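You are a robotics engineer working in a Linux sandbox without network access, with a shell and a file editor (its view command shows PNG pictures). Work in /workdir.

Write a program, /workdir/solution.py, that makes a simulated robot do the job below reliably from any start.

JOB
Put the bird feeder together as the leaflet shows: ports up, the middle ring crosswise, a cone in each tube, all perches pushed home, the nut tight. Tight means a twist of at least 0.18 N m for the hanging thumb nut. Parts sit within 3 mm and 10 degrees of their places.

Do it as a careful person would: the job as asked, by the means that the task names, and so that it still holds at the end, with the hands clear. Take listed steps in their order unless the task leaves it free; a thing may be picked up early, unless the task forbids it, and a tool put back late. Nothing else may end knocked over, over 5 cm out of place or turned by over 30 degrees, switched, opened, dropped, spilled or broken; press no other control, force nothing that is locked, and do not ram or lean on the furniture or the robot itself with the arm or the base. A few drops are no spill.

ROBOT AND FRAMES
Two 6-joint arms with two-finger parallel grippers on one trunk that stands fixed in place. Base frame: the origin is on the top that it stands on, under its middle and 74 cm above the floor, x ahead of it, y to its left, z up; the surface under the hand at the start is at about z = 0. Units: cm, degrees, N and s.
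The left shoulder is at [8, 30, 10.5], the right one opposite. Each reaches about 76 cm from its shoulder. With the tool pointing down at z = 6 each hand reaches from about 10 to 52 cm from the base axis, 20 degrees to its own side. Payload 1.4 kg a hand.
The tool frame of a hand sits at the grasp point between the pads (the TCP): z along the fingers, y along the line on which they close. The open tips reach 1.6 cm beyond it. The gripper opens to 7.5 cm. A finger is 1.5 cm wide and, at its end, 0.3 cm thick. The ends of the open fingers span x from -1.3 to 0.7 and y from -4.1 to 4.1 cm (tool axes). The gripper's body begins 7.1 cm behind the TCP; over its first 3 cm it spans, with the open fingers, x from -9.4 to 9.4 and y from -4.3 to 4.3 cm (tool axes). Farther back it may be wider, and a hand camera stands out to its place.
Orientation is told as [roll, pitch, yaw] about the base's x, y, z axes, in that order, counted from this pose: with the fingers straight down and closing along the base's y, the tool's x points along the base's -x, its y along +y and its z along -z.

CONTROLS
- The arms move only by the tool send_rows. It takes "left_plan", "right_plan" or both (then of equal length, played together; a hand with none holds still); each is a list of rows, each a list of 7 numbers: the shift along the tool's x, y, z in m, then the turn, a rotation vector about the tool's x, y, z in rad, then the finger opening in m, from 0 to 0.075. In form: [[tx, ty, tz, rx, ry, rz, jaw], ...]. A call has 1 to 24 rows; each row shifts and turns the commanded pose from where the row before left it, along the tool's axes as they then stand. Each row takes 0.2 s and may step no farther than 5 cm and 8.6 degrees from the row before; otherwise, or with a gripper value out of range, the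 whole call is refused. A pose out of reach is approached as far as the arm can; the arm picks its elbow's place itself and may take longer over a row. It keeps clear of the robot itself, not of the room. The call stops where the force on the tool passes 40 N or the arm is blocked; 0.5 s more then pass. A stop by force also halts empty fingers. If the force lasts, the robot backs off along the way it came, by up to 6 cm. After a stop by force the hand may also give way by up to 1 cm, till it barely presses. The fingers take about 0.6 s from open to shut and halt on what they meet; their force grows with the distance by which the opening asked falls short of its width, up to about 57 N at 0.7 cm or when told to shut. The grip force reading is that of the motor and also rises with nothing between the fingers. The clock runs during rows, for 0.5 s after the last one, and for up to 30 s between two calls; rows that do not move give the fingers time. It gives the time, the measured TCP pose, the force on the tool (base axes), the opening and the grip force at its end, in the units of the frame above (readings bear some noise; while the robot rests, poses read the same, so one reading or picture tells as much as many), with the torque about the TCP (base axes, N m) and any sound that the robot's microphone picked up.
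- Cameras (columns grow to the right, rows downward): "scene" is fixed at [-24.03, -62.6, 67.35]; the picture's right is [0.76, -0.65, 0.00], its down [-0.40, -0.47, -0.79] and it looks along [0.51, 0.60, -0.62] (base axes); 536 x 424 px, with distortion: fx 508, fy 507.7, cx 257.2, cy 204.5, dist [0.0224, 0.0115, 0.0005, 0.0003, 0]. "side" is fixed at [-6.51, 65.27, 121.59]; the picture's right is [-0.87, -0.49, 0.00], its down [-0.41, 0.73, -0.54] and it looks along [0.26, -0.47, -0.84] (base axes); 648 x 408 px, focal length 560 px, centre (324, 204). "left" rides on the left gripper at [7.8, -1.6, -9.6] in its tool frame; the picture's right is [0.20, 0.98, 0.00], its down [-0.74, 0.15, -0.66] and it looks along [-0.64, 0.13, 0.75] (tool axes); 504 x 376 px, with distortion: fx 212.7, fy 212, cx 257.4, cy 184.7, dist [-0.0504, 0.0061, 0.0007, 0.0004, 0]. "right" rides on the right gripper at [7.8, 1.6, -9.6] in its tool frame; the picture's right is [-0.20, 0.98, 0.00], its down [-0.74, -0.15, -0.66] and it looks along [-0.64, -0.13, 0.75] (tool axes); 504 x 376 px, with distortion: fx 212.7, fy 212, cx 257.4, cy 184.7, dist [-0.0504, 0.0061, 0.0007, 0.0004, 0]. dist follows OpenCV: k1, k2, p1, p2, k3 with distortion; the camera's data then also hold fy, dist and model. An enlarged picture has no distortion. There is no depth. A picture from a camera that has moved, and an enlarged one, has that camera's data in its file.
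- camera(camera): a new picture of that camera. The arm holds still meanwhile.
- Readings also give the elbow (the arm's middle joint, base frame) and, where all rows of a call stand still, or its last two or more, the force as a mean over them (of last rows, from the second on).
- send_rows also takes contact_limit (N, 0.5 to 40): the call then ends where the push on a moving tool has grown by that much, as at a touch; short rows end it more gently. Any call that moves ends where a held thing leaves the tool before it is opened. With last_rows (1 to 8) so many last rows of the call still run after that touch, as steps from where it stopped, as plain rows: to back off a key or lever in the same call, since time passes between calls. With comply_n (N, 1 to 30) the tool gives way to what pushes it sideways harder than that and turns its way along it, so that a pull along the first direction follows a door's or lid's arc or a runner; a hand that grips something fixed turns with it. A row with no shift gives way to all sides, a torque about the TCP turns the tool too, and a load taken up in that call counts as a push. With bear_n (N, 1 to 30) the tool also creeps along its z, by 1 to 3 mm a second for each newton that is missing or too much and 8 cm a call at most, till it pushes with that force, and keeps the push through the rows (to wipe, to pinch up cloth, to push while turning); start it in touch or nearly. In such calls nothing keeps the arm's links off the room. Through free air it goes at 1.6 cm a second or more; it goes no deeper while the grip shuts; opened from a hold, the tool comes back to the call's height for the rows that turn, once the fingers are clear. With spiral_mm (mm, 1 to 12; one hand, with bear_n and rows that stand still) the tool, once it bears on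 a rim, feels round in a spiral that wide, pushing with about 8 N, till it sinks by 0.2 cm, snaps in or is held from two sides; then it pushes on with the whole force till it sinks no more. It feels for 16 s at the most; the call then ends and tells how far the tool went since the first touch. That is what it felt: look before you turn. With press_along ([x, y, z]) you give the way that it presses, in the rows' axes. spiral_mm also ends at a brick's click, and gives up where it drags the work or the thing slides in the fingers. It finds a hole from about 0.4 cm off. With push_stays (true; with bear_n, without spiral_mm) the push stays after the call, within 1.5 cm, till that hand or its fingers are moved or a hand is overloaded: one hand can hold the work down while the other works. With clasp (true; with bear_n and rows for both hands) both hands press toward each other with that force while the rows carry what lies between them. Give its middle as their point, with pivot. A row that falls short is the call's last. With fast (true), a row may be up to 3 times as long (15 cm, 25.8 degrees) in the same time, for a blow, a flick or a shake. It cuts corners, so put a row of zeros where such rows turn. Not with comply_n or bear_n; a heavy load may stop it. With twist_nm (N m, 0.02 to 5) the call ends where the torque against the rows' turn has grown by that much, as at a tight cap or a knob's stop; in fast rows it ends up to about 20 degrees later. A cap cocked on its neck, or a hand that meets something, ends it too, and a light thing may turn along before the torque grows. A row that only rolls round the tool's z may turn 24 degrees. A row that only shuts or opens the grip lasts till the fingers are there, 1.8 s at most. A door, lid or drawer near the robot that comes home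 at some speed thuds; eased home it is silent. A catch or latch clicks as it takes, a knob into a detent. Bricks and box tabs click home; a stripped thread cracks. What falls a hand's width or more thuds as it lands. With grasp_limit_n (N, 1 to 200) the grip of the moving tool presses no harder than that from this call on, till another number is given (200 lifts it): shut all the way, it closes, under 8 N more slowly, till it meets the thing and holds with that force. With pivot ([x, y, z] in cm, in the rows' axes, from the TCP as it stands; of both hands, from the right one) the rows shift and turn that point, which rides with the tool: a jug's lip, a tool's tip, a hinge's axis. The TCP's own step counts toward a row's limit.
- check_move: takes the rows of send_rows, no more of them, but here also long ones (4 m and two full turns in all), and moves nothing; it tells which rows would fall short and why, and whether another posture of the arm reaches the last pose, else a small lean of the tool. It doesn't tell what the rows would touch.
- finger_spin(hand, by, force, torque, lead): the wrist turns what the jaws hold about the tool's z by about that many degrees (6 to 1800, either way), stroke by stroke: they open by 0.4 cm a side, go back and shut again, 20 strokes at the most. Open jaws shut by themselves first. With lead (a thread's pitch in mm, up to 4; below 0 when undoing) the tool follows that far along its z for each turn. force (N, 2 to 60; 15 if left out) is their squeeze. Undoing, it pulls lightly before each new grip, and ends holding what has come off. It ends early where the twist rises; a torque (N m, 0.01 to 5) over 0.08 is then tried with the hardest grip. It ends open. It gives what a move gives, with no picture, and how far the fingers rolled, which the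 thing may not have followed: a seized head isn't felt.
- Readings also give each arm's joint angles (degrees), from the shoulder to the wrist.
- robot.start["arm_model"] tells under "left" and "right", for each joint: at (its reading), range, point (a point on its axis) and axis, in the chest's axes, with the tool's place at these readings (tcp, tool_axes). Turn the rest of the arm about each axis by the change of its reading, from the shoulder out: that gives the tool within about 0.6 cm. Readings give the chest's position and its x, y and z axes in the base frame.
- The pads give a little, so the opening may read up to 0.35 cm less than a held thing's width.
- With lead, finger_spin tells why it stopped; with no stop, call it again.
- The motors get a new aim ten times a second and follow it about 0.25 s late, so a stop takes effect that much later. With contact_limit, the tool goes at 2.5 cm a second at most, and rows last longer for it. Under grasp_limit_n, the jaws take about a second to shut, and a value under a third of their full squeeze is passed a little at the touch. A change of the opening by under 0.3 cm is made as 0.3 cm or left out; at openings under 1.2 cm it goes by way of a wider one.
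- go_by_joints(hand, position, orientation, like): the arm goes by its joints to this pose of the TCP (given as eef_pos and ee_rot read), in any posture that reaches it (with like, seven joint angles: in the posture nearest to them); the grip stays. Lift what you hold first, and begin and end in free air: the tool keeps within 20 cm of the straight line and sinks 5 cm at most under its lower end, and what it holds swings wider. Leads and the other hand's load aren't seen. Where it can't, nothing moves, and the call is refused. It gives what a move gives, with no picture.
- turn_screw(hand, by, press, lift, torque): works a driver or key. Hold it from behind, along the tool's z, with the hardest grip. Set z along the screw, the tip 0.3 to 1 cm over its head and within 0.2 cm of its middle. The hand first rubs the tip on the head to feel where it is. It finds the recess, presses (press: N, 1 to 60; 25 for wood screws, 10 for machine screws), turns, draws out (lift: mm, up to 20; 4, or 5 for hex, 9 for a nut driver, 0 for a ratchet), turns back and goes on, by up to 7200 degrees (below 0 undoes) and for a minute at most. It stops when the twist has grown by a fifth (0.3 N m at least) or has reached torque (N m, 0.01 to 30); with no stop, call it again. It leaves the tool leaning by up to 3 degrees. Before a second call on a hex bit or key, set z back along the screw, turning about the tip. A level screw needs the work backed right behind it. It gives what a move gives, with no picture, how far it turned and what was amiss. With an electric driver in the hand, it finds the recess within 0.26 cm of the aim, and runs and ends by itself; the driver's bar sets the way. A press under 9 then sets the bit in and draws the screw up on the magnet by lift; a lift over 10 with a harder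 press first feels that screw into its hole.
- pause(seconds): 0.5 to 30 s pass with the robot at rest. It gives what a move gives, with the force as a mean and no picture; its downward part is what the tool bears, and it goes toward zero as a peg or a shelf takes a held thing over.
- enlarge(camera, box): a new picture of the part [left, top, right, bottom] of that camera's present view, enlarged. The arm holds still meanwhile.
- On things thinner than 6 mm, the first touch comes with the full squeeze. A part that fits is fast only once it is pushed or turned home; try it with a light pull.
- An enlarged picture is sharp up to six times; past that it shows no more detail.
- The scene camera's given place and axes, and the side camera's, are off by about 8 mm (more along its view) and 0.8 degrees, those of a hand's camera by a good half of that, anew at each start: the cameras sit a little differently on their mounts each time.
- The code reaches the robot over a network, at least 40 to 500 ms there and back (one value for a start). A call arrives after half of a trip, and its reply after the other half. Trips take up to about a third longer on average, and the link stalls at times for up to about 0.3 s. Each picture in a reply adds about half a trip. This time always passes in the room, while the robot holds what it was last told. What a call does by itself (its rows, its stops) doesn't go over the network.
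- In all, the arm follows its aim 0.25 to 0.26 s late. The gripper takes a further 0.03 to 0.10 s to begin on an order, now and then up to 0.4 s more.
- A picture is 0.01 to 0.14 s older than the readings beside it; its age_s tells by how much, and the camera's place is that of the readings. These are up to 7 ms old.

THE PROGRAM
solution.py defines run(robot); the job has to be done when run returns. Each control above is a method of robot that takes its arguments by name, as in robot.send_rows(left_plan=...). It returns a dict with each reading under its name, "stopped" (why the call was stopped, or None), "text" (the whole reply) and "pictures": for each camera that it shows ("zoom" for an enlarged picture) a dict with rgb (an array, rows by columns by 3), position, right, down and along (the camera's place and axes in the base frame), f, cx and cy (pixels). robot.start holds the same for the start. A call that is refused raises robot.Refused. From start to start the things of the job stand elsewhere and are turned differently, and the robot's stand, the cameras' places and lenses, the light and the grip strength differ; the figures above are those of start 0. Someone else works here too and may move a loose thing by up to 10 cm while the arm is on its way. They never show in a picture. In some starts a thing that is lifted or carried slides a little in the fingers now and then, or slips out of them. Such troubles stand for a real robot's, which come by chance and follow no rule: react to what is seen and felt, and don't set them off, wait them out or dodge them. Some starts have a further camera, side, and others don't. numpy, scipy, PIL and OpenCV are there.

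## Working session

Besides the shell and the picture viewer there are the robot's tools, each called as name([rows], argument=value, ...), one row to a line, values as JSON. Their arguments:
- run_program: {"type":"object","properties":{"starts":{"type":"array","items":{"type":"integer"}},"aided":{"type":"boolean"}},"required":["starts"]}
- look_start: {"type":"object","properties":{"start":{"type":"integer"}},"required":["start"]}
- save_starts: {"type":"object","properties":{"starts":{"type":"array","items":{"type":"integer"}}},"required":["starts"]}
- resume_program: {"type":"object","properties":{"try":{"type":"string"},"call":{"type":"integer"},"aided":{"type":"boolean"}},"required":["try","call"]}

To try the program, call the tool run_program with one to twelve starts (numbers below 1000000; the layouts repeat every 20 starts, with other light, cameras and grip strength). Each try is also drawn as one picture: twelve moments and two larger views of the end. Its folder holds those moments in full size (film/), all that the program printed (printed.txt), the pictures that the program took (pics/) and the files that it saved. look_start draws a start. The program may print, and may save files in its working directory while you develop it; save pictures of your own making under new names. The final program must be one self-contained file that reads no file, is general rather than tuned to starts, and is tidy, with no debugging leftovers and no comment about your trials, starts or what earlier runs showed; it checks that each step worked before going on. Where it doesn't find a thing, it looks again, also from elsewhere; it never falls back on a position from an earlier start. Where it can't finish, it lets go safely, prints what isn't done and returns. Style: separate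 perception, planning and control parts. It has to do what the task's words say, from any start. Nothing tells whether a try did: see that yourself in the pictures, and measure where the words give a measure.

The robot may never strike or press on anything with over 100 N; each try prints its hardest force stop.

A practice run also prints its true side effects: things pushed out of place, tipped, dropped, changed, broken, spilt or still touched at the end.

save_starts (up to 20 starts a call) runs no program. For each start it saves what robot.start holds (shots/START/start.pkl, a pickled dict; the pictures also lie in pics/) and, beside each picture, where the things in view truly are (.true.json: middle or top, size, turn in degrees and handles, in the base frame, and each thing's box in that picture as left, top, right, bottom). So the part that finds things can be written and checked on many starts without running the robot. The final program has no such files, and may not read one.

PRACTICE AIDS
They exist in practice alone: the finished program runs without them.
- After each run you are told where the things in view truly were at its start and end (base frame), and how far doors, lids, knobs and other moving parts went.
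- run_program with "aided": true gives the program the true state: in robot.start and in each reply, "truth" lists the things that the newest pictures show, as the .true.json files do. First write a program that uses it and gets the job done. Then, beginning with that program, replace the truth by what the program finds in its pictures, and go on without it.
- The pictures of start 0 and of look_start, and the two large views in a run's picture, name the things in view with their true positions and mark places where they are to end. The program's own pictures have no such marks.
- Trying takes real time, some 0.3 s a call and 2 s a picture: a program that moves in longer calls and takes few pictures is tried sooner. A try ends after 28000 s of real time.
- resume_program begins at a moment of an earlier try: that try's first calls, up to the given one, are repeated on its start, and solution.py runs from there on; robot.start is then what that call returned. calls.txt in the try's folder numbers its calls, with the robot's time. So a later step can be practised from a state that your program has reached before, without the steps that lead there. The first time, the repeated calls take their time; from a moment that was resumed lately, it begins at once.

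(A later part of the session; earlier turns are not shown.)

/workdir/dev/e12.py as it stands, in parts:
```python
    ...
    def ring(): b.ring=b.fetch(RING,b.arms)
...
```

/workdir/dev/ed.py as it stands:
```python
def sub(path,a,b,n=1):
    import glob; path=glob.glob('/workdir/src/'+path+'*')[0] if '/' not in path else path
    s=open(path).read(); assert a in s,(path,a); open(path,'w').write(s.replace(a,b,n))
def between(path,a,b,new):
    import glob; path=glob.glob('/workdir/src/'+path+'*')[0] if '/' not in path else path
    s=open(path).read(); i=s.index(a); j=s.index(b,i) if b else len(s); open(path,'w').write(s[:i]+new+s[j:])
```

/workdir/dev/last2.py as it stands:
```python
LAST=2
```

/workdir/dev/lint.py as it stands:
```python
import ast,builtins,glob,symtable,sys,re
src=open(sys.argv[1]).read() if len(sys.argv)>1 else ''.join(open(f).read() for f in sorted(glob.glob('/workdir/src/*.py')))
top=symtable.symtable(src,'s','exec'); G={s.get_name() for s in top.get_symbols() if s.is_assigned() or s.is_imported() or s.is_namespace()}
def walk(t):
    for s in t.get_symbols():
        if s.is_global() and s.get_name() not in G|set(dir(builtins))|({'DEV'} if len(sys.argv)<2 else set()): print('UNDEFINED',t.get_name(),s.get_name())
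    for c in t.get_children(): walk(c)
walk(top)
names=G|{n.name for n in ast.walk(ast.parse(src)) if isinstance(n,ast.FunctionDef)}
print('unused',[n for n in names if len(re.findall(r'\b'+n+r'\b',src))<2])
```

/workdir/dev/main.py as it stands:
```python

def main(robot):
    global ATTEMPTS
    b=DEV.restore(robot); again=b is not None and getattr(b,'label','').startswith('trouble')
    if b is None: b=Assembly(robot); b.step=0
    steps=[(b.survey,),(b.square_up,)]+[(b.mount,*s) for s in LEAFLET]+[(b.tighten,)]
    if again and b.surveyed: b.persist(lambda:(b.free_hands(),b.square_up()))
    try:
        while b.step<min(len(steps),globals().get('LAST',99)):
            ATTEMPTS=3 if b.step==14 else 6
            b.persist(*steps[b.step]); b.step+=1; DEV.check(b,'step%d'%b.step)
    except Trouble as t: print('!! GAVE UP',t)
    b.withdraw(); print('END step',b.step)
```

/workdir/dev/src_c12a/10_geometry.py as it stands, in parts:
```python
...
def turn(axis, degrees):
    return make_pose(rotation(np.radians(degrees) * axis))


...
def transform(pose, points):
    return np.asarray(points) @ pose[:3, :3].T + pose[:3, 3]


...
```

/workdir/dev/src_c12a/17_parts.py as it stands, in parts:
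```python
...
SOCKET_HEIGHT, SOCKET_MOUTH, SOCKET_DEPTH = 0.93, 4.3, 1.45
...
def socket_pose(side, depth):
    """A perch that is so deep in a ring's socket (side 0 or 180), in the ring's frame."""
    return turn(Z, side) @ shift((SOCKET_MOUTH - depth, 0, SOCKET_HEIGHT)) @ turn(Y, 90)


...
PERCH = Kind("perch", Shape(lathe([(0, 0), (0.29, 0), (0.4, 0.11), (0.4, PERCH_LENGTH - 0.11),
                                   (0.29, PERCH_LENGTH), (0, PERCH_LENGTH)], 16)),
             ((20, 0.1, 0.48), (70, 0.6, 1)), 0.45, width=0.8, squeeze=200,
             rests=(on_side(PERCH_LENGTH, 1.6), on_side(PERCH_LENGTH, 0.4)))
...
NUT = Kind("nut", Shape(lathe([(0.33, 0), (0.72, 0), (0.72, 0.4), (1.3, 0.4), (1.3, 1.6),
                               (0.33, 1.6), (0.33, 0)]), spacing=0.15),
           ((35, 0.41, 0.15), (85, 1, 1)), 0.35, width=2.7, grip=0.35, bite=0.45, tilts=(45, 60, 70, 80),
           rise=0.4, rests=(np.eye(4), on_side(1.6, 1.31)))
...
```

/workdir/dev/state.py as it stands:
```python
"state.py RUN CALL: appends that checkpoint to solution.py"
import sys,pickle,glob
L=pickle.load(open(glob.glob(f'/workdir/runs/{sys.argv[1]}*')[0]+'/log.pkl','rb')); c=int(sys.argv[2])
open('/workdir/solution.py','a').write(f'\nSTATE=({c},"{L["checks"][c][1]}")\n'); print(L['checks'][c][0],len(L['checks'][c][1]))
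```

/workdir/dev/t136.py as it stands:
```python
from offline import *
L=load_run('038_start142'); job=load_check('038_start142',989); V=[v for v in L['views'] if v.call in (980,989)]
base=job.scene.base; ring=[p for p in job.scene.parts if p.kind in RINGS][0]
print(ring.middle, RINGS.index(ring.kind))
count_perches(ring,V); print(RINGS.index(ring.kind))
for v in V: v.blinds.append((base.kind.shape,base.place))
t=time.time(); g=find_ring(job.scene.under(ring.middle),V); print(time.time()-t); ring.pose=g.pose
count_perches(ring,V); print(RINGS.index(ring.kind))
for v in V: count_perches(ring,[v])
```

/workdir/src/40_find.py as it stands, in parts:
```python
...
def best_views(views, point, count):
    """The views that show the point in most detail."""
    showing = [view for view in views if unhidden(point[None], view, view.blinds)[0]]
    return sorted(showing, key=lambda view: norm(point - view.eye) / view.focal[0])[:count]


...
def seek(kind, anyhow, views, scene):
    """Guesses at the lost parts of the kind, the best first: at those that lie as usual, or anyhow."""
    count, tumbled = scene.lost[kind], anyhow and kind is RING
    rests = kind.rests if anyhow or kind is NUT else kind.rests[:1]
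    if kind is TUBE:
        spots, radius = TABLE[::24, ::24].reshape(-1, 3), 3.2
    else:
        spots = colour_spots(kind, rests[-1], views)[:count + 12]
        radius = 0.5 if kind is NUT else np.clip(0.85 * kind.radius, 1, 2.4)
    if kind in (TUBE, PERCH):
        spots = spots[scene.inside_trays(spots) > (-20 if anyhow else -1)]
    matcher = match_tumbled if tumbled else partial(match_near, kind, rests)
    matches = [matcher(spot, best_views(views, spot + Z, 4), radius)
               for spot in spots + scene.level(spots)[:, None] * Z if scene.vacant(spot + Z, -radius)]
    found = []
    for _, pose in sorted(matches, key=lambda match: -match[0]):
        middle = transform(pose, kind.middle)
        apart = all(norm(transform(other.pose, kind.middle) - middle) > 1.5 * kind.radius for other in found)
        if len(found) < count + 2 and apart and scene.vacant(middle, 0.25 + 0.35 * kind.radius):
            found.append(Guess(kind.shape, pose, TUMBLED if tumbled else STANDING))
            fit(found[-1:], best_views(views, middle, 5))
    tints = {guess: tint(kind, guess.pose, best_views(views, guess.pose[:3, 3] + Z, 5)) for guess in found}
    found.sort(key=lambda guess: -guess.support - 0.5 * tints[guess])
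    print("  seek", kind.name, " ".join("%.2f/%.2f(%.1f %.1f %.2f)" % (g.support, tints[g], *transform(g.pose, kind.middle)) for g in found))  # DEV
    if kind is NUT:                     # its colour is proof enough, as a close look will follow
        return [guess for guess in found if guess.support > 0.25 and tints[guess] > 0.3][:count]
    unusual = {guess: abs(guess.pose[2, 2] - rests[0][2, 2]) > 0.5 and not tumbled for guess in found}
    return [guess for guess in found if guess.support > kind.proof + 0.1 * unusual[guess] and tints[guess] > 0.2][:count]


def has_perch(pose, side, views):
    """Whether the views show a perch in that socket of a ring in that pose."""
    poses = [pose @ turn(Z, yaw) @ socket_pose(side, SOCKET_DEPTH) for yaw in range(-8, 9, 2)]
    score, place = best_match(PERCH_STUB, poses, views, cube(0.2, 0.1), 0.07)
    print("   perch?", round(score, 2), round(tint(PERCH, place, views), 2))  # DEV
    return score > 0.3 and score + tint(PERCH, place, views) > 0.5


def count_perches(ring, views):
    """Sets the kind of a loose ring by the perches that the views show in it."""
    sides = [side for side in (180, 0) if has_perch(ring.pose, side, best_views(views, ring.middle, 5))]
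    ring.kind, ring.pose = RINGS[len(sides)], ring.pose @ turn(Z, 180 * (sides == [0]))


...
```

```bash
cd /workdir/dev; PYTHONPATH=.:$PYTHONPATH python3 - <<'E'
from ed import *
sub('40','''    poses = [pose @ turn(Z, yaw) @ socket_pose(side, SOCKET_DEPTH) for yaw in range(-8, 9, 2)]
''','''    poses = [pose @ turn(Z, yaw) @ socket_pose(side, SOCKET_DEPTH) for yaw in range(-8, 9, 2)]
    views = best_views(views, transform(pose @ socket_pose(side, 0), 2.5 * Z), 5)
''')
sub('40','has_perch(ring.pose, side, best_views(views, ring.middle, 5))','has_perch(ring.pose, side, views)')
sub('40','''    rests = kind.rests if anyhow or kind is NUT else kind.rests[:1]
''','''    rests = kind.rests[kind is PERCH:] if anyhow or kind is NUT else kind.rests[:1]
''')
E
python3 t136.py 2>&1 | grep -v "^   ring"; sed -n 100,147p ../src/30_fit.py; grep -n "seek perch" ../runs/038_start136/dev.txt | cut -c1-200; grep -n "== call" ../runs/038_start137/dev.txt | head -5;  grep -n "== call" ../runs/038_start144/dev.txt | head -8
```

```text
[40.22 -0.15  1.5 ] 1
   perch? 0.43 0.46
   perch? 0.45 0.4
2
3.4699833393096924
   perch? 0.82 0.67
   perch? 0.42 0.46
2
   perch? 0.82 0.67
   perch? 0.0 0.0
   perch? 0.0 0.0
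   perch? 0.42 0.46
    for guess, share in zip(guesses, found / np.maximum(sought, 20)):
        guess.support = share
    DEV.fit(guesses, views, marks)  # DEV
    for view, start in zip(views, starts[len(guesses):]):
        view.pose = start


def scan(shape, pose, views, offsets, blur, others=()):
    """How well the shape's edges meet those in the views when it is shifted by each offset."""
    total, count = np.zeros(len(offsets)), 0
    for view in views:
        marks = visible_marks(shape, pose, view, others, 100)
        if len(marks) > 2:
            points, _, normals, gains = project_marks(shape, pose, marks, view)
            ridges = view.ridges(blur * np.median(norm(gains, axis=1)))
            strength = edge_strength(ridges, view.project(points[:, None] + offsets), normals)
            total, count = total + np.sum(np.maximum(strength, 0) ** 2, 0), count + len(marks)
    return total / max(count, 20)


def lattice(first, second, radius, step):
    """Offsets on a square grid along two directions."""
    ticks = np.arange(-int(radius / step), int(radius / step) + 1) * step
    return (ticks[:, None, None] * first + ticks[:, None] * second).reshape(-1, 3)


def slab(radius, step):
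    """Offsets on three level grids, close over each other."""
    return np.concatenate([lattice(X, Y, radius, step) + height * Z for height in (-0.24, 0, 0.24)])


def cube(radius, step):
    ticks = np.arange(-round(radius / step), round(radius / step) + 1) * step
    return np.array(list(itertools.product(ticks, repeat=3)))


def best_match(shape, poses, views, offsets, blur, loyalty=0.0):
    """The score and the pose that the views bear out best, of the poses shifted by the offsets.

    With loyalty, the first pose as it stands wins unless another is better by that share.
    """
    matches, lengths = [], norm(offsets, axis=1)
    for pose in poses:
        strangeness = np.maximum(np.sqrt(lengths / max(lengths.max(), 0.1)), 0.4 * bool(matches))
        scores = scan(shape, pose, views, offsets, blur) * (1 - loyalty * strangeness)
        matches.append((scores.max(), shift(offsets[scores.argmax()]) @ pose))
    return max(matches, key=lambda match: match[0])

19:  seek perch 0.90/0.90(25.1 -39.3 2.04) 0.91/0.86(20.1 -39.3 2.05) 0.89/0.88(25.1 -26.8 2.09) 0.89/0.87(30.1 -39.4 2.08) 0.89/0.87(20.1 -26.8 2.09) 0.89/0.84(30.1 -26.8 2.09) 0.25/0.27(40.2 -38.8 2
300:  seek perch 
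302:  seek perch 0.44/1.00(44.7 -16.8 1.56) 0.37/1.00(34.8 -16.7 1.60) 0.39/0.62(37.3 -1.3 0.63)
310:  seek perch 
311:  seek perch 0.43/0.97(41.1 -16.2 0.16) 0.47/0.79(53.5 24.7 0.11) 0.47/0.35(31.4 57.7 0.38)
336:  seek perch 
337:  seek perch 0.44/0.97(45.2 -16.0 0.28) 0.39/0.72(34.4 11.0 0.40) 0.47/0.49(15.8 -62.0 0.39)
365:  seek perch 
366:  seek perch 0.39/0.87(42.5 -18.7 0.36) 0.45/0.65(34.3 -47.2 0.46) 0.44/0.41(37.4 57.5 0.41)
374:  seek perch 0.23/0.11(40.2 -41.2 1.87)
375:  seek perch 0.40/0.84(35.5 11.8 1.59) 0.50/0.63(34.3 -47.2 0.50) 0.45/0.43(37.2 58.1 0.40)
400:  seek perch 
401:  seek perch 0.45/0.91(34.1 11.8 0.37) 0.48/0.74(33.4 -49.4 1.62) 0.00/0.80(21.6 -66.2 1.60)
426:  seek perch 
427:  seek perch 0.46/0.76(33.5 -49.9 1.38) 0.41/0.84(31.1 10.9 0.54) 0.48/0.18(36.9 57.8 0.34)
27:== call 149 step1 t=139 real 402
34:== call 173 step2 t=193 real 452
99:== call 376 step3 t=475 real 1131
118:== call 433 step4 t=535 real 1242
140:== call 490 step5 t=603 real 1375
27:== call 145 step1 t=197 real 438
34:== call 169 step2 t=258 real 517
100:== call 374 step3 t=592 real 1242
117:== call 413 trouble t=651 real 1341
147:== call 512 step4 t=785 real 1562
168:== call 568 step5 t=862 real 1692
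235:== call 777 step6 t=1226 real 2466
254:== call 829 step7 t=1293 real 2585
```

```bash
cd /workdir/dev; PYTHONPATH=.:$PYTHONPATH python3 - <<'E'
from ed import *
sub('40','''    rests = kind.rests[kind is PERCH:] if anyhow or kind is NUT else kind.rests[:1]
''','''    rests = kind.rests if anyhow or kind is NUT else kind.rests[:1]
    if anyhow and kind is PERCH:        # out of its forks it lies on the ground
        rests = rests[1:]
''')
E
cd ..
grep "== call" runs/038_start137/dev.txt | head -9; echo "LAST=8" > dev/last2.py; dev/build.sh dev/main.py dev/last2.py; python3 dev/lint.py; C=$(grep "== call" runs/038_start137/dev.txt | grep step7 | awk '{print $3}'); echo $C; python3 dev/state.py 038_start137 $C; tail -c 600 solution.py | cut -c1-150; cat dev/build.sh
```

```text
== call 149 step1 t=139 real 402
== call 173 step2 t=193 real 452
== call 376 step3 t=475 real 1131
== call 433 step4 t=535 real 1242
== call 490 step5 t=603 real 1375
== call 704 step6 t=893 real 2024
== call 762 step7 t=956 real 2130
== call 916 step8 t=1106 real 2483
== call 1211 trouble t=1516 real 3553
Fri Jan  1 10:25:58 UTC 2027
unused []
762
step7 412232
r9HrYejfpwKGMR68G8XpTXrB+Vu7PSvs6ukrS5mf3rg/l9aa8YL1WWWp86kI3KTtQszzVle9nU16wvlfyv+vL+LhKwzSGpfs9eL0pL1hvMzvCu+gCNynHMjJ8RUleb8r/6metoAE+Xq7S6JJTek4tx
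#!/bin/bash
# build.sh [experiment.py]: development build with logging
cd /workdir; cat src/*.py dev/devlog.py $@ > solution.py; python3 -m py_compile solution.py; date
```

```bash
cd /workdir; grep -c "" solution.py; grep -n "^LAST" solution.py
```

```text
3010
3008:LAST=8
```

resume_program(try="038_start137", call=762, aided=true)

```text
start 137: the program ran to its end; ended at 1031 s after 80 calls; force stops 0; side effects: none; picture: runs/039_start137/film.png
truly, at the start (base frame, cm): bird feeder base middle [31.0, -8.0, 12.4], turned -90.0 degrees; port ring middle [42.4, 30.8, 1.9], turned -89.0 degrees; yellow seed cone middle [42.8, 13.2, 1.7], turned -89.0 degrees; clear seed tube middle [42.7, 20.6, 2.3], turned -89.0 degrees; wooden perch middle [32.9, -36.8, 2.0], turned -89.0 degrees; wooden perch middle [33.2, -49.2, 2.0], turned -89.0 degrees; port ring middle [32.5, 30.6, 1.9], turned -89.0 degrees; yellow seed cone middle [32.8, 13.0, 1.7], turned -89.0 degrees; clear seed tube middle [32.7, 20.4, 2.3], turned -89.0 degrees; wooden perch middle [27.9, -37.0, 2.0], turned -89.0 degrees; wooden perch middle [28.2, -49.4, 2.0], turned -89.0 degrees; port ring middle [22.5, 30.4, 1.9], turned -89.0 degrees; yellow seed cone middle [22.8, 12.8, 1.7], turned -89.0 degrees; clear seed tube middle [22.7, 20.2, 2.3], turned -89.0 degrees; wooden perch middle [22.9, -37.1, 2.0], turned -89.0 degrees; wooden perch middle [23.2, -49.5, 2.0], turned -89.0 degrees
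truly, at the end (base frame, cm): bird feeder base middle [31.1, -8.1, 12.4], turned -90.0 degrees; port ring middle [31.2, -8.1, 9.1], turned 89.0 degrees; yellow seed cone middle [31.1, -8.1, 5.7], turned -178.0 degrees; clear seed tube middle [31.1, -8.0, 6.3], turned -82.0 degrees; wooden perch middle [32.8, -36.8, 2.0], turned -89.0 degrees; wooden perch middle [31.0, -14.1, 8.6], turned -91.0 degrees; port ring middle [31.2, -8.1, 3.5], turned -1.0 degrees; yellow seed cone middle [31.2, -8.1, 11.3], turned -177.0 degrees; clear seed tube middle [32.7, 20.4, 2.3], turned -89.0 degrees; wooden perch middle [25.1, -8.0, 2.9], turned 179.0 degrees; wooden perch middle [37.2, -8.1, 3.0], turned 0.0 degrees; port ring middle [22.5, 30.4, 1.9], turned -89.0 degrees; yellow seed cone middle [22.8, 12.8, 1.7], turned -89.0 degrees; clear seed tube middle [31.2, -8.1, 12.2], turned -164.0 degrees; wooden perch middle [31.3, -2.0, 8.6], turned -91.0 degrees; wooden perch middle [23.1, -49.5, 2.0], turned -89.0 degrees
== call 821 step8 t=1011 real 1207
 be', [31.2, -8.1, 12.2], -164.0, 0), (' cone', [31.2, -8.1, 11.3], -177.0, 0)]
== call 821 step8 t=1011 real 1207
END step 8
real 1230 cpu 18 calls 842 pics 29
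```

```bash
cd /workdir; cut -c1-170 runs/039_start137/dev.txt | tail -32
```

```text
   ways 37 0.99 right 42
   handiest left 0.8 -54
   lying tube [ 0.16 -0.07  0.03  0.07  0.06 -0.62] 0.72/0.99
   held tube [-0.09  0.02  0.04 -1.87 -1.26 -1.83] 0.66/0.99 4.8
   climb lookout [0.7 0.7 0.7 0.7] [ -7.   1.  -3. -31.  50. -23. -12.  24.]
   stack [ 0.21  0.01 -0.06 -0.41  0.16 -0.09] 0.63
   held tube [ 0.08  0.03 -0.03 -1.8   1.43 -0.26] 0.75/0.99 4.8
   palm 1.75
      relate [0.   0.12 0.  ] 1.66 [0.63 0.75] [ 0.02  0.   -0.    0.    0.13  0.22]
   rel [-0.11  0.12 25.9 ] [ 0.15 -0.33]
      relate [ 0.12 -0.12 -0.12] 1.67 [0.51 0.71] [ 0.01 -0.02  0.01 -0.26 -0.22  0.12]
   rel [ 0.16 -0.25 25.15] [-0.2  0.2]
      relate [-0.12  0.    0.  ] 1.65 [0.65 0.73] [ 0.01  0.01 -0.    0.1  -0.09  0.38]
   rel [-0.16  0.14 23.86] [-0.07 -0.23]
      relate [-0.36  0.    0.12] 1.6 [0.67 0.58] [-0.02  0.02  0.01 -0.48  0.08  0.05]
   rel [-0.28  0.23 11.35] [0.2  0.36]
      relate [-0.24  0.    0.12] 1.4 [0.66 0.56] [-0.06  0.06 -0.01 -0.03  0.1  -0.14]
   rel [ 0.03 -0.02 10.29] [0.11 0.38]
   landed [ 0.03 -0.02  0.29] 0.03
   stack [-0.05  0.03 -0.04 -0.29  0.19 -0.01] 0.63
   stack [ 0.09  0.02 -0.07  0.31 -0.18  0.07] 0.54
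   stack [ 0.18  0.02 -0.08 -0.19 -0.02 -0.13] 0.59
   seated [0.26 0.17 0.27] [0.82 0.08] 1 [0.54 0.62]
   TRUE [(' base', [31.1, -8.1, 12.4], -90.0, 0), (' tube', [31.2, -8.1, 12.2], -164.0, 0), (' cone', [31.2, -8.1, 11.3], -177.0, 0)]
== call 821 step8 t=1011 real 1207
END step 8
real 1230 cpu 18 calls 842 pics 29
```

```bash
cd /workdir; grep -n -i "truth\|def true" dev/devlog.py; rm -rf dev/src_c13; cp -r src dev/src_c13; dev/build.sh dev/main.py; python3 dev/lint.py; grep -n "^LAST\|^STATE" solution.py | cut -c1-50; grep -n "DEV.tru" src/*.py | cut -c1-120
```

```text
4:    def __init__(s): s.views=[]; s.moves=[]; s.tag=''; s.truth=None; s.calls=0; s.t0=_time.time(); s.reply=None; s.fits=[]; s.notes=[]; s.checks={}; s.arms=[]
6:        s.calls+=1; view.h=arm.name if arm else 'fixed'; view.tag=s.tag; view.call=s.calls; view.truth=s.truth=reply.get('truth')
14:        s.calls+=1; s.truth=reply.get('truth'); s.reply=reply
28:    def true(s,word):
29:        return [t for t in s.truth or [] if word in t['name']]
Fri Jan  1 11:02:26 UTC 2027
unused []
src/80_job.py:275:        print("   stroke", DEV.calls, tight, arm.lag, arm.force, arm.torque, [(t["centre"], t["yaw"], 
src/80_job.py:349:            print("   TRUE", [(t["name"][-5:], t["centre"], t["yaw"], t["tilt"]) for t in sorted(DEV.t
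```

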